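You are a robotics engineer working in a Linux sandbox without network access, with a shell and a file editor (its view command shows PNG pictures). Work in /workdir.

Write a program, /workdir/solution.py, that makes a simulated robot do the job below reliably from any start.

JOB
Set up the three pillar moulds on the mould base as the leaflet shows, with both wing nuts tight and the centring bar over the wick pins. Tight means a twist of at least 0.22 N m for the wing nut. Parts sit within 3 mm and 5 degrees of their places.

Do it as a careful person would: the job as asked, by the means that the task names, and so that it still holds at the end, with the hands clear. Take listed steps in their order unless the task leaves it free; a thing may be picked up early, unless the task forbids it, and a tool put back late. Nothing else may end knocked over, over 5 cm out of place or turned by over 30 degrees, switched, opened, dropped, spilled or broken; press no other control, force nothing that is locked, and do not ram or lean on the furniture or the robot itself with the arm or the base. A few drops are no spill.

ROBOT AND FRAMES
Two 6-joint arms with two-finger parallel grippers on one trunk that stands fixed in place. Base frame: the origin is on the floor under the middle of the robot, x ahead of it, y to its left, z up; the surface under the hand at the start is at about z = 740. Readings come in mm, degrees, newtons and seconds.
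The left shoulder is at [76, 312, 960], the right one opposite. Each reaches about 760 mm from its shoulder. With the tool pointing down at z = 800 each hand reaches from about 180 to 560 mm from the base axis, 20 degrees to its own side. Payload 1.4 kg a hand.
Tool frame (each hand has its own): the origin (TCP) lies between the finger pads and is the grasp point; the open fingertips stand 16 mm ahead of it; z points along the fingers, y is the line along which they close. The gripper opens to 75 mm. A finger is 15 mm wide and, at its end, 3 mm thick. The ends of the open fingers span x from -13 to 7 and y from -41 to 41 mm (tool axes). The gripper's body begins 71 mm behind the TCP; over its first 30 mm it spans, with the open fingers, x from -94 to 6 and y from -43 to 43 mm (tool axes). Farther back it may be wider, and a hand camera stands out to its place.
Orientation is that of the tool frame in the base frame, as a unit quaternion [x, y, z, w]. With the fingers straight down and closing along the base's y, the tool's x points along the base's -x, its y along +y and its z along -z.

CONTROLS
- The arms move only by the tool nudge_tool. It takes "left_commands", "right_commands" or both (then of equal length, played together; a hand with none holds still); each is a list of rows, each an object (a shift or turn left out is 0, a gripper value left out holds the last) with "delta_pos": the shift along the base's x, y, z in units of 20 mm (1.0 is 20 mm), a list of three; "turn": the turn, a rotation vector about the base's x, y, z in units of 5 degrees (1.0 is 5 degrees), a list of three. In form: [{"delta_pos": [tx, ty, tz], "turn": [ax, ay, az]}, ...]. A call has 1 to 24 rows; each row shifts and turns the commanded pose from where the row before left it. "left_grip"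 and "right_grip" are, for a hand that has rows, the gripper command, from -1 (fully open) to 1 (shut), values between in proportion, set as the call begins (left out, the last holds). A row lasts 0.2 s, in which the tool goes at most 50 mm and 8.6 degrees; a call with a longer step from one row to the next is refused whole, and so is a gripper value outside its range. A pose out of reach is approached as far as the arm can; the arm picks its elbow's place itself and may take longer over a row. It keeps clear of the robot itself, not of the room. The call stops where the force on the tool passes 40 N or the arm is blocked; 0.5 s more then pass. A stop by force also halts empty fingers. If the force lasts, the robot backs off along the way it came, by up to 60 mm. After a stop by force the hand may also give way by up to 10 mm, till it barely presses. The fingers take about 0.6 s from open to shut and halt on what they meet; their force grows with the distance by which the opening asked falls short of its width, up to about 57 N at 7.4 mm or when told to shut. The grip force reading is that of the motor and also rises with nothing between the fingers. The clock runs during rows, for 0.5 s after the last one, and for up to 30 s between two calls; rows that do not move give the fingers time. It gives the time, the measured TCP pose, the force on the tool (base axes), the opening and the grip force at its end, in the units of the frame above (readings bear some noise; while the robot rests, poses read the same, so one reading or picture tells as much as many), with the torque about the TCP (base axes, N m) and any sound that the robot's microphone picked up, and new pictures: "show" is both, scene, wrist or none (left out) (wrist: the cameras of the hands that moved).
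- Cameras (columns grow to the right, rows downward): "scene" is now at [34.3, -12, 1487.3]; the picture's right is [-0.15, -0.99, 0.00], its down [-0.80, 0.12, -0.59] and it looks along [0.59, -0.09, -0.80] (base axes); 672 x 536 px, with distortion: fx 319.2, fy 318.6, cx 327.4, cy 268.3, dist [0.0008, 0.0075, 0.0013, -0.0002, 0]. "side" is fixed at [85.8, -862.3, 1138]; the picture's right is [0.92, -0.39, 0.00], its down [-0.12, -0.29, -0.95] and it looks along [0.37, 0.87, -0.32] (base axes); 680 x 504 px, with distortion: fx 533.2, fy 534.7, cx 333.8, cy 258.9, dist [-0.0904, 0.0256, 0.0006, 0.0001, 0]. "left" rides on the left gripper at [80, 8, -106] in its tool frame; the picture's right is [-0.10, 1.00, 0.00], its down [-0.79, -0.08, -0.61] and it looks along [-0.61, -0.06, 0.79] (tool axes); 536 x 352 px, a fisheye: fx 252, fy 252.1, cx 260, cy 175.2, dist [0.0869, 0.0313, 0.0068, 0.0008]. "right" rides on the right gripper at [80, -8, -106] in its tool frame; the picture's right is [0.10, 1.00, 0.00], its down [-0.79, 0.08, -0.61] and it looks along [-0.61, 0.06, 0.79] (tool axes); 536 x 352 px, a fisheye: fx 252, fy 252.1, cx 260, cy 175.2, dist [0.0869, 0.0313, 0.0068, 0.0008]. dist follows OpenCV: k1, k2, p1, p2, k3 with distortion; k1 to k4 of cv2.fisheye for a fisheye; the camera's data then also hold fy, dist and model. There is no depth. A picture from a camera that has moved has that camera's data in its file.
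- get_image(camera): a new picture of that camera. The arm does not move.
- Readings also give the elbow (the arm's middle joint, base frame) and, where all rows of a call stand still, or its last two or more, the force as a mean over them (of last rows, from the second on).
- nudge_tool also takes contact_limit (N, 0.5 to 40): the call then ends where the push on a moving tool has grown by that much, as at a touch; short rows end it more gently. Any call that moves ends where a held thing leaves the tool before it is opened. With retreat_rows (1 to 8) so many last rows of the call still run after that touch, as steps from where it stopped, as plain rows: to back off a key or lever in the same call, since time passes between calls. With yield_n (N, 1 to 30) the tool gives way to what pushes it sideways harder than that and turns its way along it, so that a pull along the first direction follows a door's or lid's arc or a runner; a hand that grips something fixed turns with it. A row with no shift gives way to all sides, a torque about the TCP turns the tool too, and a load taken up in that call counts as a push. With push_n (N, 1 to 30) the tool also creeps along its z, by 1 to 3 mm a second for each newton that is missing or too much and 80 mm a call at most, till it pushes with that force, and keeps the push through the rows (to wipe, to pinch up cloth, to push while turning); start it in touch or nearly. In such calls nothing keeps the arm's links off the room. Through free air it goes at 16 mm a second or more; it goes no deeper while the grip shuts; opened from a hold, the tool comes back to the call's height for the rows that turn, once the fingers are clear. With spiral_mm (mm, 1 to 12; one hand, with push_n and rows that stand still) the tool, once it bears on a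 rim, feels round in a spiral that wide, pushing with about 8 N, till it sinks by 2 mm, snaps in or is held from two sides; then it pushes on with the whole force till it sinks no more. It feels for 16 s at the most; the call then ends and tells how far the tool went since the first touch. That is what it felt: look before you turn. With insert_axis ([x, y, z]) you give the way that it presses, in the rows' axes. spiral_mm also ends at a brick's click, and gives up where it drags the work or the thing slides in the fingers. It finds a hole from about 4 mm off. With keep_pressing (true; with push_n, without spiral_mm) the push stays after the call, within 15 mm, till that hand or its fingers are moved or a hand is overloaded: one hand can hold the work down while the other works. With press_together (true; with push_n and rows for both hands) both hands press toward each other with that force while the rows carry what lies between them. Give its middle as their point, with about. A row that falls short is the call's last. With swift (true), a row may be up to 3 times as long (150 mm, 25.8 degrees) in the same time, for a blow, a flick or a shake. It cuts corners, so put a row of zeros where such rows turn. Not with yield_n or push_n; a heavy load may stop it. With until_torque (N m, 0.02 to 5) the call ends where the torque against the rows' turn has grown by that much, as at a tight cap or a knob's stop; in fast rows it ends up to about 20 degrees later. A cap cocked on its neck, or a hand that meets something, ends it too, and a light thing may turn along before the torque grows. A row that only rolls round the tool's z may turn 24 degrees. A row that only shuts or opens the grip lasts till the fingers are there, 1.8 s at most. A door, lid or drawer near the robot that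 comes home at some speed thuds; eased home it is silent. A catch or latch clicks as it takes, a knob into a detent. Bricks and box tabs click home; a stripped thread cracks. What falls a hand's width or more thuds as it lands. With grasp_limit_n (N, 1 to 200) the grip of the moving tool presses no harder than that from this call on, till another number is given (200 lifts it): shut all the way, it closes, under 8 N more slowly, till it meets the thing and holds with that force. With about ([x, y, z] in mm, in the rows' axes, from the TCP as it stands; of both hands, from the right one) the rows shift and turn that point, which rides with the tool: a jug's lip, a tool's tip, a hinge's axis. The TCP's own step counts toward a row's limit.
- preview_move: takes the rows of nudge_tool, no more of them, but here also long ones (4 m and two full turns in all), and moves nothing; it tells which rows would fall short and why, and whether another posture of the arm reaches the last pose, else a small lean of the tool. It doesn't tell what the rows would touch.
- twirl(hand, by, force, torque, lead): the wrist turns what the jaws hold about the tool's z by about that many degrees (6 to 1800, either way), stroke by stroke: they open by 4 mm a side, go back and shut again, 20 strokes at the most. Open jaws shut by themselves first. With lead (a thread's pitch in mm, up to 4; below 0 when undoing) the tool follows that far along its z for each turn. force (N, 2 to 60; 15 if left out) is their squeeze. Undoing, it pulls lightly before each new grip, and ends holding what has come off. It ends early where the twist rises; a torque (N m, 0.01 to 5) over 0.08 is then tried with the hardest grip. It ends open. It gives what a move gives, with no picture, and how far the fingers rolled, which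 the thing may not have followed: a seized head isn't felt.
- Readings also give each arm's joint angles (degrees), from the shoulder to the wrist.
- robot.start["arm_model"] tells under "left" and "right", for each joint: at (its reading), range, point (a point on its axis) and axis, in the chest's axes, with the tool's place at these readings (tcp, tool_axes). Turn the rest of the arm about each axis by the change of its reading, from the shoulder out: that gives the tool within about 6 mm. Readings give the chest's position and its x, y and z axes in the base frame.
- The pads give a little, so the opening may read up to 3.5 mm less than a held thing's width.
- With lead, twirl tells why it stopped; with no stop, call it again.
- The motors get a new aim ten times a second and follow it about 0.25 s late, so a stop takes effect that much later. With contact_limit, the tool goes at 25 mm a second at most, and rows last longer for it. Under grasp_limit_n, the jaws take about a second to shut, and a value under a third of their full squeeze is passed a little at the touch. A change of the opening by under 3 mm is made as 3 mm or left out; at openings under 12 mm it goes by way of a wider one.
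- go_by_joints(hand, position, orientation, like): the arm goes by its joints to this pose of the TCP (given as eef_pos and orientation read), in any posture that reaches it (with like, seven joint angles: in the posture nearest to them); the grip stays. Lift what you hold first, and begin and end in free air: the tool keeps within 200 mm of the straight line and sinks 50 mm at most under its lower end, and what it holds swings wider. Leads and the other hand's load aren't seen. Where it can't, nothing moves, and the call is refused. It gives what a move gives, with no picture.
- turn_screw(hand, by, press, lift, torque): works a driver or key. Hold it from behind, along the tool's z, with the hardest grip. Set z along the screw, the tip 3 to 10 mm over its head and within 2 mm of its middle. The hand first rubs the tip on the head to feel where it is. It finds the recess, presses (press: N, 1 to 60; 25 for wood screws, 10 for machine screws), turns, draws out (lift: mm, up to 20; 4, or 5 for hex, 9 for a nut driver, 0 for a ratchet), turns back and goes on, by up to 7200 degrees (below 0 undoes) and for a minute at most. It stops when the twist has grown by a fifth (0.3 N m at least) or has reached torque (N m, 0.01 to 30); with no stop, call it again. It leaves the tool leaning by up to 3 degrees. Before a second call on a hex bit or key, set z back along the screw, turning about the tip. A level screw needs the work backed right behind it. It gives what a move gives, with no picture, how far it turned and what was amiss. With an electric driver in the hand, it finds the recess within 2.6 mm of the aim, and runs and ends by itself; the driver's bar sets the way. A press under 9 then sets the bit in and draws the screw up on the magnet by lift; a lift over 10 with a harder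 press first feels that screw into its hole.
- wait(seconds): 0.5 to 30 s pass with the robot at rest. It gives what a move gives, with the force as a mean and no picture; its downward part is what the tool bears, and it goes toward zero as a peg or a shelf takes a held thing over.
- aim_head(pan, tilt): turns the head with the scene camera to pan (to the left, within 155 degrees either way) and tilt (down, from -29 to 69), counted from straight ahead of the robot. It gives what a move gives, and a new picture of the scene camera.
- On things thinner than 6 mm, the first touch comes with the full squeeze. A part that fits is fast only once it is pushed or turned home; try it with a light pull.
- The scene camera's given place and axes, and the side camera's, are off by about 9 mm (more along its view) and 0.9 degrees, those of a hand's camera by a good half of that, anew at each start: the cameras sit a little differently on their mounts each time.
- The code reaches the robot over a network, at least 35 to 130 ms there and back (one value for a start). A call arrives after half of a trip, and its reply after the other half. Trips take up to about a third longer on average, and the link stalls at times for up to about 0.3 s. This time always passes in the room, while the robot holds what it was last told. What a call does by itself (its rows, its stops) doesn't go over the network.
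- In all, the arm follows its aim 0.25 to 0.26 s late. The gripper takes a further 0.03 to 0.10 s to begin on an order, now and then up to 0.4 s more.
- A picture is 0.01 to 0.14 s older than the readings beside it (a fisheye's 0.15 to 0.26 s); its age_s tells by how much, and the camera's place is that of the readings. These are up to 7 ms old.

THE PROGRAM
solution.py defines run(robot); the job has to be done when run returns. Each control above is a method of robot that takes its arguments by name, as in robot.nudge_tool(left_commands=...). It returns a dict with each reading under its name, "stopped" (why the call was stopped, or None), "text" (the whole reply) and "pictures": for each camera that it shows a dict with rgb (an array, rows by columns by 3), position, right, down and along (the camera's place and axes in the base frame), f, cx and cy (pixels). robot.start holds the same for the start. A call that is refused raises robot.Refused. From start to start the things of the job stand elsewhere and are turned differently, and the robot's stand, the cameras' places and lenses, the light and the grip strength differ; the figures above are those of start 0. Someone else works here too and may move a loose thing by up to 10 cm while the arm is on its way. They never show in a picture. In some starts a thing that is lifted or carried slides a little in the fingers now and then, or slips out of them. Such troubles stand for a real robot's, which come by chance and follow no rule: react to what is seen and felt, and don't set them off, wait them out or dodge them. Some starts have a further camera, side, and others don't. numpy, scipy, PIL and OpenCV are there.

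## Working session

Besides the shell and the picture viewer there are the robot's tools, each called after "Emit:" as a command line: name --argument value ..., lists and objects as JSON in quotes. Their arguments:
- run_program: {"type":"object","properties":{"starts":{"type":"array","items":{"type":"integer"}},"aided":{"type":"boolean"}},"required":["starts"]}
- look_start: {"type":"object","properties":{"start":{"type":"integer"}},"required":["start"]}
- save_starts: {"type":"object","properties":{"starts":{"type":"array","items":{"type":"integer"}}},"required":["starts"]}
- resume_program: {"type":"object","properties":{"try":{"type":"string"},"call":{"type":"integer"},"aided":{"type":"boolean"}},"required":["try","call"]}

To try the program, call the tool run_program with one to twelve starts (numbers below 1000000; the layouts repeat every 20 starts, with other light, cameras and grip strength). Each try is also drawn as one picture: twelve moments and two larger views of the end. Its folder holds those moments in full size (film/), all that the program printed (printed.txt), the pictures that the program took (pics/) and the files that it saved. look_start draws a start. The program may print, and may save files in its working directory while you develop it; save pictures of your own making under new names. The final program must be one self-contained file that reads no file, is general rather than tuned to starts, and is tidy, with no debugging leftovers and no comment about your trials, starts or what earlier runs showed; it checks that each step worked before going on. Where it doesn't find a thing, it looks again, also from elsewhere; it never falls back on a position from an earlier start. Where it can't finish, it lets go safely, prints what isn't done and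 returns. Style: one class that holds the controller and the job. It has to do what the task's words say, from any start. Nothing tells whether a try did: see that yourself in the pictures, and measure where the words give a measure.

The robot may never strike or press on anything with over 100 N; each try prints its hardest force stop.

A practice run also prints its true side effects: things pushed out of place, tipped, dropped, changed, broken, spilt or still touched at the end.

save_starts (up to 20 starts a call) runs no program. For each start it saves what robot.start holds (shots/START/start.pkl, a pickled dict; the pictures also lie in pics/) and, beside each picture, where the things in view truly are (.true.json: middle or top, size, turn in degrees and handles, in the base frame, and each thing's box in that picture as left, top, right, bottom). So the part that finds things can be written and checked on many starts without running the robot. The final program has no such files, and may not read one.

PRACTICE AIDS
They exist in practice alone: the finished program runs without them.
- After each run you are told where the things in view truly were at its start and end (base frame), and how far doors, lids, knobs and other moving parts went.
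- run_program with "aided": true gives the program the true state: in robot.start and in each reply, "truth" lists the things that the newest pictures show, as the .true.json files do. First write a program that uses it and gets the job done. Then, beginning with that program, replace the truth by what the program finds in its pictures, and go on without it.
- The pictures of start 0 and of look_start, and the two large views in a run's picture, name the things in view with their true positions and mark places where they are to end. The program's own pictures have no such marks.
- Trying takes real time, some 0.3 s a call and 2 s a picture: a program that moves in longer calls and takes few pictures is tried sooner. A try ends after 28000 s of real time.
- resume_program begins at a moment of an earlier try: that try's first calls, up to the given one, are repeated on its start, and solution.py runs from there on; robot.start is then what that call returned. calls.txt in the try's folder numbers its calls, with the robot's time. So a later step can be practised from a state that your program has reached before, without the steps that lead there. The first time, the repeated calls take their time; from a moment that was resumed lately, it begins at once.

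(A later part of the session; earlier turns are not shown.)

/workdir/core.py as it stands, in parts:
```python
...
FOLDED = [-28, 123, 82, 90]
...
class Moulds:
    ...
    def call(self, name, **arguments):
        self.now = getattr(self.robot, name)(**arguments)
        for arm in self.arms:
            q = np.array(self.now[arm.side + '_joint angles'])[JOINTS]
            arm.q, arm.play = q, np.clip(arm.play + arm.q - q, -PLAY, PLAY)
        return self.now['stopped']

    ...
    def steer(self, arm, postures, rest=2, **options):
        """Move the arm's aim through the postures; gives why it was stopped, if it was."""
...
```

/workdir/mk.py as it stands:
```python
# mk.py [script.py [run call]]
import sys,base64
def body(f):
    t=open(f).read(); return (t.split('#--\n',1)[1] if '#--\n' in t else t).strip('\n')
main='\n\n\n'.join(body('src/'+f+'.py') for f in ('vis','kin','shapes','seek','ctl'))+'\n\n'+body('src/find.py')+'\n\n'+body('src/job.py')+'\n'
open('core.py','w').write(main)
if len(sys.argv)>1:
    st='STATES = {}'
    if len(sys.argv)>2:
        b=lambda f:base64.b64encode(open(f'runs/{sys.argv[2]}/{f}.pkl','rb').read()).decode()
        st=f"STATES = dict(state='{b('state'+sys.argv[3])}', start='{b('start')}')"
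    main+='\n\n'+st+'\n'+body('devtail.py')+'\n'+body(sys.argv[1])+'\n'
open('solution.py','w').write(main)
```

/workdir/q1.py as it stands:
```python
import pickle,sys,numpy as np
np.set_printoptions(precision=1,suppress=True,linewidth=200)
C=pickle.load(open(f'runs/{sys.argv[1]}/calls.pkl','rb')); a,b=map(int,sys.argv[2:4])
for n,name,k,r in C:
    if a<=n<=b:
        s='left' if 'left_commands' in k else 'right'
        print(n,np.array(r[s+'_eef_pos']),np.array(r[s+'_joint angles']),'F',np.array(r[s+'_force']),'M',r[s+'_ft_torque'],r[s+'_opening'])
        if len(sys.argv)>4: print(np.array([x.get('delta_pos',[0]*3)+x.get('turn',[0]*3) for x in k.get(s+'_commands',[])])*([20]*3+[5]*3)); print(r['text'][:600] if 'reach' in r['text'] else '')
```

View /workdir/runs/038_start23/film.png

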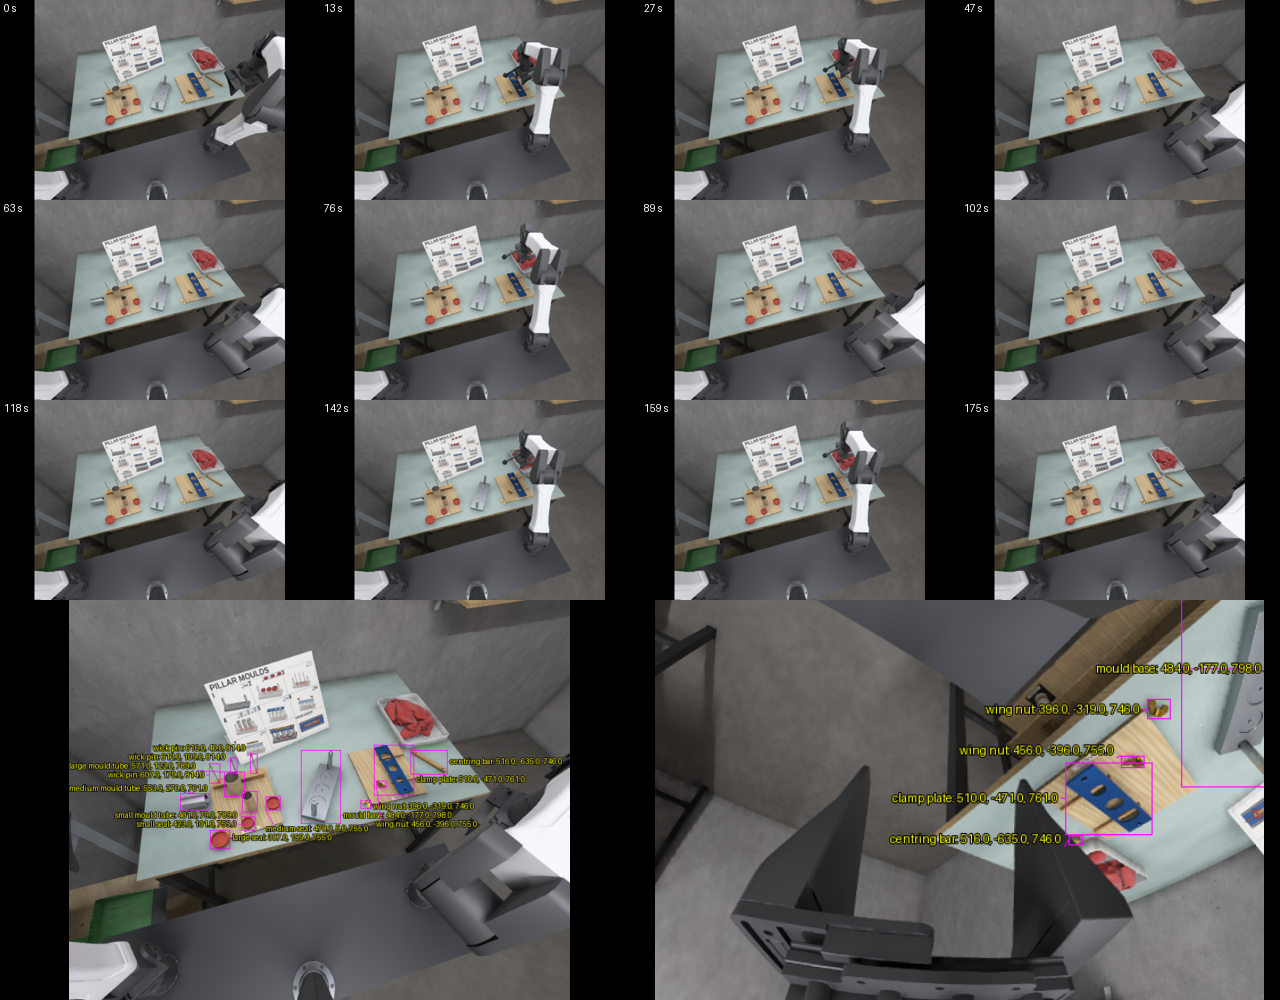

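```bash
cd /workdir && python q1.py 038_start23 14 30; grep -n "" runs/038_start23/log.txt | sed -n 14,24p | cut -c1-200
```

```text
14 [ 115.1 -397.9  980.6] [-59.7 -28.1   0.  125.1  80.6  90.8   0.8] F [ 0.3  0.9 -1.5] M [-0.03, 0.02, -0.06] 74.9
15 [ 571.9 -469.3  863.6] [-15.1  66.1   0.   29.   75.  114.   70.8] F [ 3.2 -0.7  0.9] M [0.02, 0.04, -0.02] 74.9
16 [ 570.3 -468.8  860.8] [-15.1  66.1   0.   29.6  74.9 114.   70.8] F [ 3.5 -1.8  0.6] M [-0.04, 0.09, -0.01] 74.9
17 [ 581.  -470.5  859.9] [-15.   66.6   0.   28.9  72.8 114.1  71.6] F [2.4 0.2 0.8] M [0.0, 0.01, 0.02] 74.9
18 [ 126.7 -400.8  984. ] [-59.2 -28.3   0.  124.1  79.5  89.8   7. ] F [ 0.1  1.3 -2. ] M [0.02, 0.03, -0.03] 74.9
19 [ 127.5 -402.   985.6] [-59.1 -28.3   0.  123.8  79.4  89.9   6.9] F [-0.9  0.8 -2.6] M [0.0, 0.0, -0.02] 74.9
20 [ 118.6 -400.6  991.9] [-60.1 -28.1   0.  122.3  82.   89.8  -0.2] F [ 0.1  0.5 -1.1] M [0.01, 0.01, 0.01] 74.9
21 [ 577.7 -466.1  827.4] [-14.9  75.1   0.   19.   78.2 113.4  71.9] F [ 3.6 -0.4 -0.4] M [0.03, 0.08, -0.02] 74.9
22 [ 585.  -468.1  835.9] [-14.9  74.4   0.   18.6  77.  113.4  71.9] F [ 4.   0.  -1.1] M [0.03, 0.05, -0.02] 74.9
23 [ 593.1 -471.9  855.5] [-14.9  72.8   0.   17.8  76.4 113.9  71.9] F [ 2.5 -1.3 -0.5] M [0.0, 0.02, 0.02] 74.9
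24 [ 151.3 -449.6 1063.1] [-63.  -28.6   0.  106.8  79.1  89.3  14.6] F [-1.  -2.1  2.7] M [-0.03, -0.14, -0.03] 74.9
25 [ 147.4 -447.3 1070.6] [-64.3 -31.9   0.  107.1  78.4  88.8  14.8] F [ 1.   1.9 -3.6] M [-0.06, 0.02, -0.05] 74.9
26 [ 119.  -401.5  997.3] [-61.1 -28.2   0.  121.1  82.8  88.7  -1.1] F [ 0.  -1.   0.8] M [0.01, -0.02, -0.03] 74.9
27 [ 475.  -441.1  854.4] [-15.3  51.8   0.   58.5  76.  113.1  71.6] F [-4.4 -0.2 -0.6] M [0.04, -0.03, 0.01] 74.9
28 [ 475.2 -441.2  854.5] [-15.3  51.7   0.   58.5  76.  113.   71.6] F [-1.9  0.   0.6] M [0.0, 0.0, -0.01] 74.9
29 [ 120.3 -401.6  987.7] [-59.5 -27.9   0.  123.2  80.8  90.1   1. ] F [ 0.7 -0.8  0.8] M [-0.03, -0.02, -0.03] 74.9
30 [ 120.3 -401.5  987.7] [-59.5 -27.9   0.  123.2  80.8  90.1   1. ] F [ 1.4 -0.2  1. ] M [-0.08, -0.04, -0.04] 74.9
14:14 47.2 wait r n0 {'seconds': 2} [ 115.1 -397.9  980.6] F[ 0.3  0.9 -1.5] o74.9 
15:15 51.9 nudge r n18  [ 571.9 -469.3  863.6] F[ 3.2 -0.7  0.9] o74.9 stopped in row 18 (right hand): the arm was blocked; the commanded pose is now the measured one | stops so far: 1 | stopped in ro
16:16 54.5 wait r n0 {'seconds': 2} [ 570.3 -468.8  860.8] F[ 3.5 -1.8  0.6] o74.9  | stops so far: 1
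17:17 57.9 nudge r n14  [ 581.  -470.5  859.9] F[2.4 0.2 0.8] o74.9  | stops so far: 1
18:18 62.6 nudge r n18  [ 126.7 -400.8  984. ] F[ 0.1  1.3 -2. ] o74.9 stopped in row 18 (right hand): the arm was blocked; the commanded pose is now the measured one | stops so far: 2 | stopped in ro
19:19 65.1 wait r n0 {'seconds': 2} [ 127.5 -402.   985.6] F[-0.9  0.8 -2.6] o74.9  | stops so far: 2
20:20 68.5 nudge r n14  [ 118.6 -400.6  991.9] F[ 0.1  0.5 -1.1] o74.9  | stops so far: 2
21:21 73.2 nudge r n18  [ 577.7 -466.1  827.4] F[ 3.6 -0.4 -0.4] o74.9 stopped in row 18 (right hand): the arm was blocked; the commanded pose is now the measured one | stops so far: 3 | stopped in ro
22:22 75.8 wait r n0 {'seconds': 2} [ 585.  -468.1  835.9] F[ 4.   0.  -1.1] o74.9  | stops so far: 3
23:23 79.2 nudge r n14  [ 593.1 -471.9  855.5] F[ 2.5 -1.3 -0.5] o74.9  | stops so far: 3
24:24 83.1 nudge r n18  [ 151.3 -449.6 1063.1] F[-1.  -2.1  2.7] o74.9 stopped in row 16 (right hand): the force on the tool passed its limit at 159 N (the readings are from after the stop); the comma
```

```bash
cd /workdir && cat > x6.py <<'E'
def script(m):
    a = m.right
    def go(q, n, ease=False):
        s = np.linspace(0, 1, n + 1)[1:]; s = s * s * (3 - 2 * s) if ease else s
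        s = m.steer(a, a.q + np.outer(s, q - a.q), 2); a.lead = np.zeros(6); e = a.q - q; p = np.array(m.now['right_eef_pos'])
        m.call('wait', seconds=1); d = np.linalg.norm(p - m.now['right_eef_pos'])
        if s: m.call('wait', seconds=2); m.steer(a, np.linspace(a.q, q, 12)[1:], 3); a.lead = np.zeros(6)
        return f"{e[abs(e).argmax()]:.1f}@{abs(e).argmax()+1}/{d:.0f}" + ('' if not s else 'BLOCK' if 'block' in s else 'F' + s.split(' at ')[1].split()[0])
    far = lambda elbow: np.array([-15, 66 - elbow / 2 + 15, elbow, 74, 114, 72.])
    park = np.array([-60, *FOLDED, 0.]); go(park, 12)
    for elbow in (28, 21, 21):
        print('via', elbow, go(far(50), 15), go(far(elbow), 14), go(far(50), 14), go(park, 15))
    for elbow in (28, 21):
        print('ease', elbow, go(far(elbow), 22, True), go(park, 22, True))
    print('quick out', go(far(50), 15), go(far(21), 14), go(far(50), 4), go(park, 15))
    print('quick in', go(far(21), 15), go(far(50), 14), go(park, 15))
    print('direct', go(far(50), 15), go(far(21), 14), go(park, 15))
    print('half', go(far(50), 15), go(far(21), 14), go((park + far(21)) / 2, 8), go(park, 7))
E
python mk.py x6.py
```

```text
(no output)
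```

Emit:
run_program --starts '[23]' --aided true

```text
start 23: the program ran to its end; ended at 254 s after 88 calls; force stops 2, the hardest at 59 N; side effects: none; picture: runs/039_start23/film.png
truly, at the start (base frame, mm): mould base middle [484.0, -177.0, 798.0], turned 148.0 degrees; small seal middle [423.0, 101.0, 755.0], turned -7.0 degrees; wick pin middle [607.0, 179.0, 814.0], turned -86.0 degrees; small mould tube middle [481.0, 79.0, 789.0], turned -6.0 degrees; medium seal middle [478.0, 5.0, 755.0], turned -159.0 degrees; wick pin middle [612.0, 109.0, 814.0], turned -86.0 degrees; medium mould tube middle [553.0, 270.0, 761.0], turned -3.0 degrees; large seal middle [387.0, 195.0, 755.0], turned -50.0 degrees; wick pin middle [616.0, 40.0, 814.0], turned -86.0 degrees; large mould tube middle [571.0, 123.0, 789.0], turned 7.0 degrees; clamp plate middle [510.0, -471.0, 761.0], turned 0.0 degrees; centring bar middle [516.0, -635.0, 746.0], turned 30.0 degrees; wing nut middle [396.0, -319.0, 746.0], turned -158.0 degrees; wing nut middle [456.0, -396.0, 755.0], turned 33.0 degrees; black bag middle [240.0, 716.0, 949.0], its own corners [[108.0, 520.0, 948.0], [371.0, 520.0, 951.0], [371.0, 920.0, 948.0], [108.0, 920.0, 948.0]], 100% lying open; clamp board middle [510.0, -445.0, 749.0], turned -90.0 degrees
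truly, at the end (base frame, mm): mould base middle [484.0, -177.0, 798.0], turned 148.0 degrees; small seal middle [423.0, 101.0, 755.0], turned -7.0 degrees; wick pin middle [607.0, 179.0, 814.0], turned -86.0 degrees; small mould tube middle [481.0, 79.0, 789.0], turned -6.0 degrees; medium seal middle [478.0, 5.0, 755.0], turned -159.0 degrees; wick pin middle [612.0, 109.0, 814.0], turned -86.0 degrees; medium mould tube middle [553.0, 270.0, 761.0], turned -3.0 degrees; large seal middle [387.0, 195.0, 755.0], turned -50.0 degrees; wick pin middle [616.0, 40.0, 814.0], turned -86.0 degrees; large mould tube middle [571.0, 123.0, 789.0], turned 7.0 degrees; clamp plate middle [510.0, -471.0, 761.0], turned 0.0 degrees; centring bar middle [516.0, -635.0, 746.0], turned 30.0 degrees; wing nut middle [396.0, -319.0, 746.0], turned -158.0 degrees; wing nut middle [456.0, -396.0, 755.0], turned 33.0 degrees; black bag middle [240.0, 716.0, 949.0], its own corners [[108.0, 520.0, 948.0], [371.0, 520.0, 951.0], [371.0, 920.0, 948.0], [108.0, 920.0, 948.0]], 100% lying open
via 28 -0.6@2/3 2.3@2/3 0.8@3/3 -2.6@3/0
via 21 2.0@3/0 4.3@2/5BLOCK 2.9@3/2BLOCK -1.3@4/0
via 21 -1.9@2/0 4.3@2/2BLOCK 3.5@3/5BLOCK -1.7@3/0
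ease 28 -0.9@6/2BLOCK 1.5@6/3
ease 21 2.6@2/1BLOCK -19.6@3/5F59
quick out -1.2@3/3 4.8@2/4BLOCK -5.2@2/5BLOCK -1.0@4/0
quick in 5.1@3/10BLOCK 3.6@3/2BLOCK 1.1@6/0
direct -1.0@2/3 3.0@3/3 -11.6@3/3F40
half -1.0@5/1 2.8@2/13 -3.4@2/5BLOCK 1.0@6/0
calls 88 real 165
```

```bash
cd /workdir && grep -E ">>" runs/036_start7/log.txt | grep -A60 "SEAT clamp plate" | grep -v "  found" | cut -c1-200 | head -40
```

```text
>> SEAT clamp plate True ([378.0, -115.0, 846.0], -148, 0) ([376.0, -114.0, 846.0], -149.0, 0)
>> INSPECT wing nut ([409.0, -293.0, 754.0], 45, 116) ([406.0, -290.0, 755.0], 45.0, 116)
>> PLAN wing nut right cost 12.8 final False grasp 11 [ 402.9 -286.8  758.9] [ 398.4 -324.8  753.5] tilts 30 49 37
>> HOLD [ 0.   0.1  0.5 -0.1 -1.   0.1] ([401.0, -316.0, 786.0], -29, 36) ([398.0, -315.0, 786.0], 151.0, 38)
>> lower [ 3.2  2.4 -3.2  0.7 -1.   0.3] [-0.7, -1.0, 5.9]
>> INSPECT wing nut ([409.0, -310.0, 754.0], 150, 116) ([405.0, -307.0, 755.0], 151.0, 116)
>> PLAN wing nut right cost 10.7 final False grasp 10 [ 404.6 -318.3  758.7] [ 398.4 -324.8  753.5] tilts 35 44 37
>> HOLD [-0.1 -0.   0.6  0.4 -0.7 -0.4] ([401.0, -320.0, 788.0], -29, 35) ([399.0, -316.0, 787.0], 151.0, 37)
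>> lower [ 0.8  3.3 -0.4  1.  -0.1  0.3] [-2.7, 0.5, 6.8]
>> INSPECT wing nut ([410.0, -305.0, 754.0], 148, 116) ([407.0, -302.0, 755.0], 149.0, 116)
>> PLAN wing nut right cost 10.9 final False grasp 10 [ 405.7 -312.6  758.8] [ 398.4 -324.8  753.5] tilts 35 44 37
>> HOLD [-0.3  0.   0.6  0.3 -0.7 -0.3] ([398.0, -319.0, 788.0], -29, 36) ([396.0, -316.0, 787.0], 150.0, 37)
>> lower [ 0.8  2.2 -0.4  0.8 -0.6  0.1] [-1.1, -0.1, 5.5]
>> INSPECT wing nut ([410.0, -305.0, 755.0], 149, 116) ([406.0, -302.0, 755.0], 150.0, 116)
>> PLAN wing nut right cost 10.8 final False grasp 10 [ 405.1 -312.6  759.1] [ 398.4 -324.8  753.5] tilts 35 44 37
>> HOLD [ 0.1 -0.   0.8  0.3 -0.6 -0.4] ([398.0, -321.0, 790.0], -29, 36) ([396.0, -318.0, 789.0], 150.0, 37)
>> lower [ 1.4  3.6 -0.9  1.  -0.5  0.4] [-1.6, 0.0, 5.5]
>> INSPECT wing nut ([410.0, -305.0, 755.0], 150, 116) ([407.0, -303.0, 755.0], 150.0, 116)
>> PLAN wing nut right cost 10.7 final False grasp 10 [ 405.3 -312.5  759. ] [ 398.4 -324.8  753.5] tilts 35 44 37
>> HOLD [ 0.1  0.1  1.1  0.2 -0.5 -0.3] ([401.0, -320.0, 788.0], -29, 35) ([400.0, -317.0, 786.0], 150.0, 37)
>> lower [ 1.8  3.9 -4.3  0.9 -0.6  0.2] [-1.7, 1.7, 6.4]
>> INSPECT wing nut ([407.0, -306.0, 755.0], 149, 116) ([404.0, -305.0, 755.0], 150.0, 116)
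>> PLAN wing nut right cost 10.6 final False grasp 10 [ 402.3 -313.9  759. ] [ 398.4 -324.8  753.5] tilts 35 44 37
>> HOLD [ 0.2  0.   1.2  0.2 -0.7 -0.3] ([400.0, -322.0, 789.0], -29, 36) ([398.0, -319.0, 788.0], 150.0, 37)
>> lower [ 1.3  2.8 -0.3  1.1 -0.3  0. ] [-1.9, -0.4, 5.9]
>> INSPECT wing nut ([411.0, -306.0, 754.0], 149, 116) ([408.0, -304.0, 755.0], 150.0, 116)
>> PLAN wing nut right cost 10.8 final False grasp 10 [ 406.  -313.7  758.7] [ 398.4 -324.8  753.5] tilts 35 44 37
>> HOLD [-0.1  0.   0.8  0.3 -0.7 -0.3] ([399.0, -321.0, 791.0], -29, 36) ([397.0, -318.0, 789.0], 150.0, 37)
>> lower [ 2.5  3.4 -4.3  1.  -0.6  0.3] [-1.1, 0.7, 6.3]
>> INSPECT wing nut ([407.0, -308.0, 755.0], 149, 96) ([405.0, -306.0, 755.0], 149.0, 95)
>> PLAN wing nut right cost 9.3 final False grasp 10 [ 402.5 -316.3  756.3] [ 398.4 -324.8  753.5] tilts 15 44 37
>> HOLD [-0.4  0.1  0.7  0.2 -0.7 -0.2] ([398.0, -322.0, 789.0], -29, 36) ([397.0, -319.0, 788.0], 150.0, 36)
>> lower [ 1.2  1.7 -0.4  0.8 -0.3  0.1] [-1.4, -0.6, 4.9]
>> INSPECT wing nut ([411.0, -306.0, 754.0], 149, 116) ([408.0, -304.0, 755.0], 150.0, 116)
>> PLAN wing nut right cost 10.8 final False grasp 10 [ 406.3 -313.6  758.7] [ 398.4 -324.8  753.5] tilts 35 44 37
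>> HOLD [-0.5  0.   0.8  0.2 -0.5 -0.3] ([399.0, -322.0, 789.0], -29, 36) ([398.0, -319.0, 788.0], 150.0, 37)
>> lower [ 3.   2.6 -4.5  0.7 -0.9  0.2] [-0.7, 2.0, 5.7]
>> INSPECT wing nut ([410.0, -308.0, 754.0], 149, 116) ([407.0, -306.0, 755.0], 150.0, 116)
>> PLAN wing nut right cost 10.8 final False grasp 10 [ 405.4 -315.8  758.7] [ 398.4 -324.8  753.5] tilts 35 44 37
>> HOLD [-0.3  0.1  1.   0.2 -0.5 -0.2] ([401.0, -321.0, 789.0], -29, 36) ([399.0, -318.0, 788.0], 150.0, 37)
```

```bash
cd /workdir && grep -E ">>" runs/036_start9/log.txt | grep -A60 "SEAT clamp plate" | grep -v "  found" | cut -c1-200 | head -30; grep -E ">>" runs/036_start16/log.txt | grep -E "small seal" | cut -c1-200 | head -14;  grep -E ">>" runs/036_start3/log.txt | grep -E "centring bar" | tail -24 | head -5| cut -c1-200
```

```text
>> SEAT clamp plate True ([438.0, -283.0, 846.0], -178, 0) ([440.0, -280.0, 846.0], -178.0, 0)
>> INSPECT wing nut ([316.0, -457.0, 748.0], -62, 134) ([319.0, -454.0, 748.0], -63.0, 135)
>> PLAN wing nut right cost 18.5 final False grasp 22 [ 322.1 -453.6  754.8] [ 457.1 -491.3  759. ] tilts 33 15 116
>> HOLD [0. 0. 0. 0. 0. 0.] ([448.0, -494.0, 781.0], -89, 116) ([454.0, -490.0, 777.0], -80.0, 79)
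>> lower [ 7.  -4.   2.  -1.  -1.7 -0. ] [-0.9, -0.5, 2.3]
>> INSPECT wing nut ([449.0, -494.0, 754.0], -79, 116) ([461.0, -493.0, 755.0], -79.0, 116)
>> PLAN wing nut right cost 9.7 final False grasp 25 [ 458.2 -492.6  758.8] [ 447.7 -425.4  753.5] tilts 47 32 37
>> HOLD [ 0.  -0.1  0.5 -0.1  1.   0.2] ([445.0, -424.0, 789.0], 150, 38) ([454.0, -423.0, 785.0], 150.0, 37)
>> lower [ 0.8  2.3  2.6  0.7 -0.2  0.1] [-1.9, 0.1, 4.0]
>> INSPECT wing nut ([457.0, -407.0, 755.0], 145, 116) ([469.0, -405.0, 755.0], 146.0, 116)
>> PLAN wing nut right cost 14.7 final False grasp 21 [ 451.8 -414.1  759.4] [ 456.1 -418.5  759. ] tilts 0 0 116
>> HOLD [-0.1 -0.4  0.6 -0.2 -0.5  0.3] ([456.0, -425.0, 780.0], -60, 117) ([462.0, -424.0, 780.0], -60.0, 116)
>> lower [ 0.6 -0.3 -0.  -0.2 -0.3  0.2] [-1.2, 0.4, 3.6]
>> INSPECT wing nut ([442.0, -423.0, 755.0], -59, 116) ([455.0, -422.0, 755.0], -59.0, 116)
>> PLAN wing nut right cost 9.6 final False grasp 25 [ 449.8 -418.8  759.1] [ 378.7 -189.2  744.5] tilts 47 32 37
>> HOLD [ 0.5 -0.1  1.  -0.1  1.5  0.1] ([384.0, -195.0, 775.0], 29, 35) ([386.0, -193.0, 778.0], 30.0, 34)
>> lower [ 1.7 -0.8 -3.2 -0.3 -0.5  0. ] [-2.0, 0.6, 5.5]
>> INSPECT wing nut ([377.0, -186.0, 750.0], -149, 0) ([380.0, -184.0, 750.0], 31.0, 0)
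>> PLAN wing nut right cost 4.5 final True grasp 4 [ 377.4 -186.   739.6] [ 544.5 -280.1  856.8] tilts 38 38 0
>> hover [-1.4 -1.1 16.5 -0.3  0.1 -0. ] [0.2, 0.4, -0.7]
>> HOLD [-0.7 -0.1  0.5 -0.2  0.3  0.2] ([544.0, -280.0, 882.0], -8, 1) ([546.0, -278.0, 883.0], 172.0, 1)
>> hover [-0.1  0.2  5.   0.   0.3  0.2] [1.9, -0.3, 1.0]
>> HOLD [-0.2 -0.2  0.4 -0.1  0.1  0.1] ([544.0, -281.0, 872.0], -8, 0) ([546.0, -278.0, 872.0], 172.0, 1)
>> hover [ 0.   0.4  3.9 -0.   0.3 -0.2] [-2.3, 0.1, 0.4]
>> lower [ 0.7  0.6 -1.9  0.1 -0.5 -0.2] [2.1, -1.3, 4.3]
>> THREAD True [ -0.4  -0.4  -1.8  -0.2   0.1 -59.7] [0.5, 0.1, 0.2]
>> SEAT wing nut True ([544.0, -280.0, 867.0], -68, 0) ([547.0, -277.0, 865.0], 112.0, 0)
>> INSPECT wing nut ([365.0, -393.0, 754.0], -73, 137) ([377.0, -392.0, 754.0], 106.0, 137)
>> SETBACK wing nut no grasp is in reach call 875
>> INSPECT wing nut ([364.0, -392.0, 753.0], -74, 138) ([377.0, -392.0, 754.0], 106.0, 137)
>> SURVEY False ['large seal', 'medium seal', 'small seal', 'large tube', 'medium tube', 'small tube', 'clamp plate', 'wing nut', 'wing nut', 'centring bar']
>>   found small seal ([275.0, 214.0, 750.0], 0, 12) ([276.0, 212.0, 754.0], 89.0, 25)
>> INSPECT small seal ([273.0, 214.0, 756.0], 1, 15) ([275.0, 212.0, 754.0], 89.0, 25)
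>> PLAN small seal right cost 2.8 final True grasp 10 [274.8 213.8 749.7] [363.8 -89.9 759.2] tilts 20 12 0
>> SETBACK small seal the fingers did not close on it call 246
>> INSPECT small seal ([274.0, 213.0, 755.0], 89, 23) ([275.0, 212.0, 754.0], 89.0, 25)
>> PLAN small seal right cost 3.6 final True grasp 11 [276.4 213.  749. ] [363.8 -89.9 759.2] tilts 9 24 0
>> SETBACK small seal the fingers did not close on it call 269
>> INSPECT small seal ([273.0, 214.0, 752.0], 147, 25) ([275.0, 212.0, 754.0], 89.0, 25)
>> SETBACK small seal things are not where they were call 277
>>   found small seal ([273.0, 214.0, 752.0], 147, 25) ([275.0, 212.0, 754.0], 89.0, 25)
>> INSPECT small seal ([273.0, 214.0, 755.0], 147, 0) ([275.0, 212.0, 754.0], 89.0, 25)
>> PLAN small seal right cost 2.7 final True grasp 11 [273.4 213.5 749. ] [363.8 -89.9 759.2] tilts 24 24 0
>> SETBACK small seal the fingers did not close on it call 333
>> INSPECT centring bar None ([410.0, -441.0, 755.0], -97.0, 0)
>> SETBACK centring bar things are not where they were call 1713
>> SURVEY False ['centring bar']
>>   found centring bar ([650.0, 123.0, 749.0], 94, 7) ([410.0, -441.0, 755.0], -97.0, 0)
>> INSPECT centring bar ([652.0, 124.0, 749.0], 94, 8) ([410.0, -441.0, 755.0], -97.0, 0)
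```

```bash
cd /workdir; wc -l src/*.py; cat mk.py; cat devtail.py; cat all.py
```

```text
  353 src/ctl.py
  192 src/find.py
  455 src/job.py
  150 src/kin.py
   49 src/seek.py
  156 src/shapes.py
  339 src/vis.py
 1694 total
# mk.py [script.py [run call]]
import sys,base64
def body(f):
    t=open(f).read(); return (t.split('#--\n',1)[1] if '#--\n' in t else t).strip('\n')
main='\n\n\n'.join(body('src/'+f+'.py') for f in ('vis','kin','shapes','seek','ctl'))+'\n\n'+body('src/find.py')+'\n\n'+body('src/job.py')+'\n'
open('core.py','w').write(main)
if len(sys.argv)>1:
    st='STATES = {}'
    if len(sys.argv)>2:
        b=lambda f:base64.b64encode(open(f'runs/{sys.argv[2]}/{f}.pkl','rb').read()).decode()
        st=f"STATES = dict(state='{b('state'+sys.argv[3])}', start='{b('start')}')"
    main+='\n\n'+st+'\n'+body('devtail.py')+'\n'+body(sys.argv[1])+'\n'
open('solution.py','w').write(main)
import pickle, base64, time as _time, traceback
np.set_printoptions(precision=1, suppress=True, linewidth=200)
LOG, FITS, PICS, BEAR, CALLS, SNAPS = [], [], [], [], [], []
_fit = fit
def fit(views, shape, T, doubt, others=(), reaches=(5, 3, 2, 2), prior=None, **k):
    k['reaches'] = reaches
    if prior is not None: k['prior'] = prior
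    f = _fit(views, shape, T, doubt, others, **k)
    m = Dev.me
    name = next((t.name for t in m.things if t.shape is shape), 'tip')
    FITS.append(dict(name=name, views=[(getattr(v,'n',-1), getattr(v,'side',''), v.T) for v in views], free=[np.packbits(v.free) for v in views] if len(views)<3 else None, T0=k.get('prior', T), T1=T, T=f.T, score=f.score, seen=f.seen, doubt=doubt, k=k,
                     others=[(next((t.name for t in m.things if t.shape is s), '?'), at) for s, at in others]))
    if np.ravel(doubt)[0] != 20: LOG.append(f"   fit#{len(FITS)-1} {name} pic{[getattr(v,'n',-1) for v in views]} score {f.score:.2f} seen {f.seen:.0f} d {gap(f.T, k.get('prior', T))}")
    return f
class Spy:
    def __init__(s, robot): s.r, s.start, s.Refused, s.n, s.last = robot, robot.start, robot.Refused, 0, None
    def __getattr__(s, name):
        def f(**k):
            r = getattr(s.r, name)(**k); s.n += 1; s.last = r
            if name != 'get_image': CALLS.append((s.n, name, k, {a: b for a, b in r.items() if a not in ('pictures', 'truth')}))
            side = k.get('hand') or k.get('camera') or ('left' if 'left_commands' in k else 'right')
            if name != 'get_image' and side in ('left', 'right'):
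                LOG.append(f"{s.n} {r['time']} {name[:5]} {side[0]} n{len(k.get(side+'_commands',[]))} { {a:b for a,b in k.items() if 'commands' not in a} or ''} {np.array(r[side+'_eef_pos'])} F{np.array(r[side+'_force'])} o{r[side+'_opening']} {r['stopped'] or ''}"
                           + ''.join(' | ' + l for l in r['text'].split('\n') if not l.startswith(('time','left_','right_','chest','head pan','left joints','right joints'))))
            return r
        return f
def truth_pose(t, h):
    R = turn(Z * t['yaw'])
    if t['tilt'] > 45 and 'tube' in t['name']: R = R @ turn((X if t['tilt'] > 80 else -Y) * t['tilt'])
    return frame(t['centre'], R) @ frame(-Z * h / 2)
def tilt_of(T): return int(np.degrees(np.arccos(np.clip(T[2, 2], -1, 1))).round())
class Dev(Moulds):
    def __init__(self, robot):
        Dev.me = self; self.truth = []; super().__init__(Spy(robot))
    def note(self, *a): LOG.append('>> ' + ' '.join(str(x) for x in a))
    def tr(self, p, L=None):
        c = middle_of(p, p.T) if p.T is not None else np.zeros(3); L = [t for t in L or self.truth or [] if t['name'].replace('mould ', '') in p.name]
        return L and (lambda t: (t['centre'], t['yaw'], t['tilt']))(min(L, key=lambda t: np.linalg.norm(t['centre'] - c)))
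    def est(self, p): return None if p.T is None else (middle_of(p, p.T).round().tolist(), int(angle(Z, X, p.T[:3, 0])), tilt_of(p.T))
    def snap(self, arm):
        v = super().snap(arm); v.n, v.side = self.robot.n, arm.side; PICS.append(v.n); SNAPS.append(dict(n=v.n, side=arm.side, T=v.T, q=arm.q, play=arm.play, read=reading(self.now, arm.side), opening=self.now[arm.side + '_opening'], truth=self.robot.last.get('truth')))
        self.truth = self.robot.last.get('truth'); return v
    def survey(self, afresh):
        n = len(SNAPS); self.note('SURVEY', afresh, [p.name for p in self.parts if p.T is None]); super().survey(afresh)
        L = [t for s in SNAPS[n:] for t in s['truth'] or []]
        for p in self.parts:
            if not p.seated: self.note('  found', p.name, self.est(p), self.tr(p, L))
    def inspect(self, p):
        try: super().inspect(p)
        finally: self.note('INSPECT', p.name, self.est(p), self.tr(p))
    def check_hold(self, arm, v):
        super().check_hold(arm, v); self.note('HOLD', gap(arm.held.T, arm.held.first), self.est(arm.held.part), self.tr(arm.held.part))
    def plan(self, part):
        m = super().plan(part); self.note('PLAN', part.name, m.arm.side, 'cost %.1f' % m.cost, 'final', m.final, 'grasp', next((i for i, g in enumerate(part.grasps) if g is m.grasp), f'rough{m.grasp.width}/{m.grasp.pad[2]:.0f}'), m.start[:3, 3], m.end[:3, 3], 'tilts', 180 - tilt_of(m.start @ m.grasp.T), 180 - tilt_of(m.end @ m.grasp.T), tilt_of(m.end)); return m
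    def miss(self, label, arm, T): self.note(label, gap(self.pose(arm) @ arm.held.T, T), self.now[arm.side + '_force'])
    def hover(self, arm, T, h): super().hover(arm, T, h); self.miss('hover', arm, T)
    def lower(self, arm, T, *a): super().lower(arm, T, *a); self.miss('lower', arm, T)
    def press(self, arm, T, *a): super().press(arm, T, *a); self.miss('press', arm, T)
    def push_home(self, arm, T):
        r = super().push_home(arm, T); self.miss(f'PUSH {r}', arm, T); self.note('  is', self.tr(arm.held.part)); return r
    def thread(self, arm, T):
        r = super().thread(arm, T); self.miss(f'THREAD {r}', arm, T); return r
    def seat(self, arm, T):
        p = arm.held.part
        try: super().seat(arm, T)
        finally: self.note('SEAT', p.name, p.seated, self.est(p), self.tr(p))
    def stroke(self, arm, nut):
        r = super().stroke(arm, nut); self.note('STROKE', r, self.est(nut), self.tr(nut)); return r
    def tips(self, views):
        r = super().tips(views); b = next((t for t in self.truth or [] if t['name'] == 'mould base'), None); L = [t for t in self.truth or [] if t['name'] == 'wick pin']
        true = b and sorted((put(inv(frame(b['centre'], turn(Z * b['yaw']))), t['centre'])[:2].round(1).tolist(), t['tilt']) for t in L)[::-1]
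        self.note('TIPS', *put(inv(self.base.T), r) - [[x, 0, 131] for x in (60, 0, -60)], 'true mid', true); return r
    def line(self, arm, T, step=8., **k):
        r = super().line(arm, T, step, **k)
        if arm.held and arm.held.part is self.bar and step == 3: self.note('  bar', gap(self.pose(arm) @ arm.held.T, T @ arm.held.T), self.now[arm.side + '_force'], self.rel(self.bar))
        return r
    def slip_on(self, arm, T):
        r = super().slip_on(arm, T); self.miss(f'SLIP {r}', arm, T); self.note('  is', self.rel(self.bar)); return r
    def rel(self, p):
        b = next((t for t in self.robot.last.get('truth') or self.truth or [] if t['name'] == 'mould base'), None); t = self.tr(p, self.robot.last.get('truth'))
        return b and t and (put(inv(frame([*b['centre'][:2], 740], turn(Z * b['yaw']))), t[0]), t[1] - b['yaw'], t[2])
    def seat_bar(self, arm, T):
        try: super().seat_bar(arm, T)
        finally: self.note('SEAT bar', self.bar.seated, self.bar.T is not None and gap(inv(self.base.T) @ self.bar.T, self.bar.home), self.rel(self.bar))
    def persist(self, part, step, done):
        if done(): return
        def wrapped(p):
            try: step(p)
            except Setback as e: self.note('SETBACK', p.name, e, 'call', self.robot.n); raise
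        super().persist(part, wrapped, done); self.mark(part.name)
    def state(self):
        return pickle.dumps(dict(n=self.robot.n, errors=self.errors, changed=self.changed, things=[{k: v for k, v in vars(t).items() if k in ('T', 'seated', 'tight')} for t in self.things],
                                 arms=[{k: v for k, v in vars(a).items() if k not in ('marks', 'sights', 'held', 'view')} for a in self.arms]))
    def restore(self, s):
        self.robot.n, self.errors, self.changed = s['n'], s['errors'], s['changed']
        for t, d in zip(self.things, s['things']): vars(t).update(d)
        for a, d in zip(self.arms, s['arms']): vars(a).update(d)
    def mark(self, label):
        self.call('wait', seconds=.5); LOG.append(f'== MARK {label} call {self.robot.n} t {self.now["time"]}'); open(f'state{self.robot.n}.pkl', 'wb').write(self.state()); open('log.txt', 'w').write('\n'.join(LOG) + '\n')
    def get_ready(self):
        if not STATES: super().get_ready(); self.mark('calibrated')
def run(robot):
    t0 = _time.time()
    if STATES:
        robot.start = {**pickle.loads(base64.b64decode(STATES['start'])), **{k: v for k, v in robot.start.items() if k != 'pictures'}}
        for p in robot.start['pictures'].values(): p['rgb'] = np.full((352, 536, 3), 100, np.uint8)
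    open('start.pkl', 'wb').write(pickle.dumps({**robot.start, 'truth': None, 'pictures': {c: {k: v for k, v in p.items() if k != 'rgb'} for c, p in robot.start['pictures'].items()}}))
    m = Dev(robot)
    if STATES: m.restore(pickle.loads(base64.b64decode(STATES['state'])))
    try:
        script(m)
    except Exception:
        print(traceback.format_exc()[-500:])
    open('log.txt', 'w').write('\n'.join(LOG) + '\n'); pickle.dump(FITS, open('fits.pkl', 'wb')); pickle.dump(CALLS, open('calls.pkl', 'wb')); pickle.dump(SNAPS, open('snaps.pkl', 'wb')); pickle.dump(PICS, open('picnums.pkl', 'wb'))
    print('calls', m.robot.n, 'real', round(_time.time() - t0))
def script(m):
    m.run()
```

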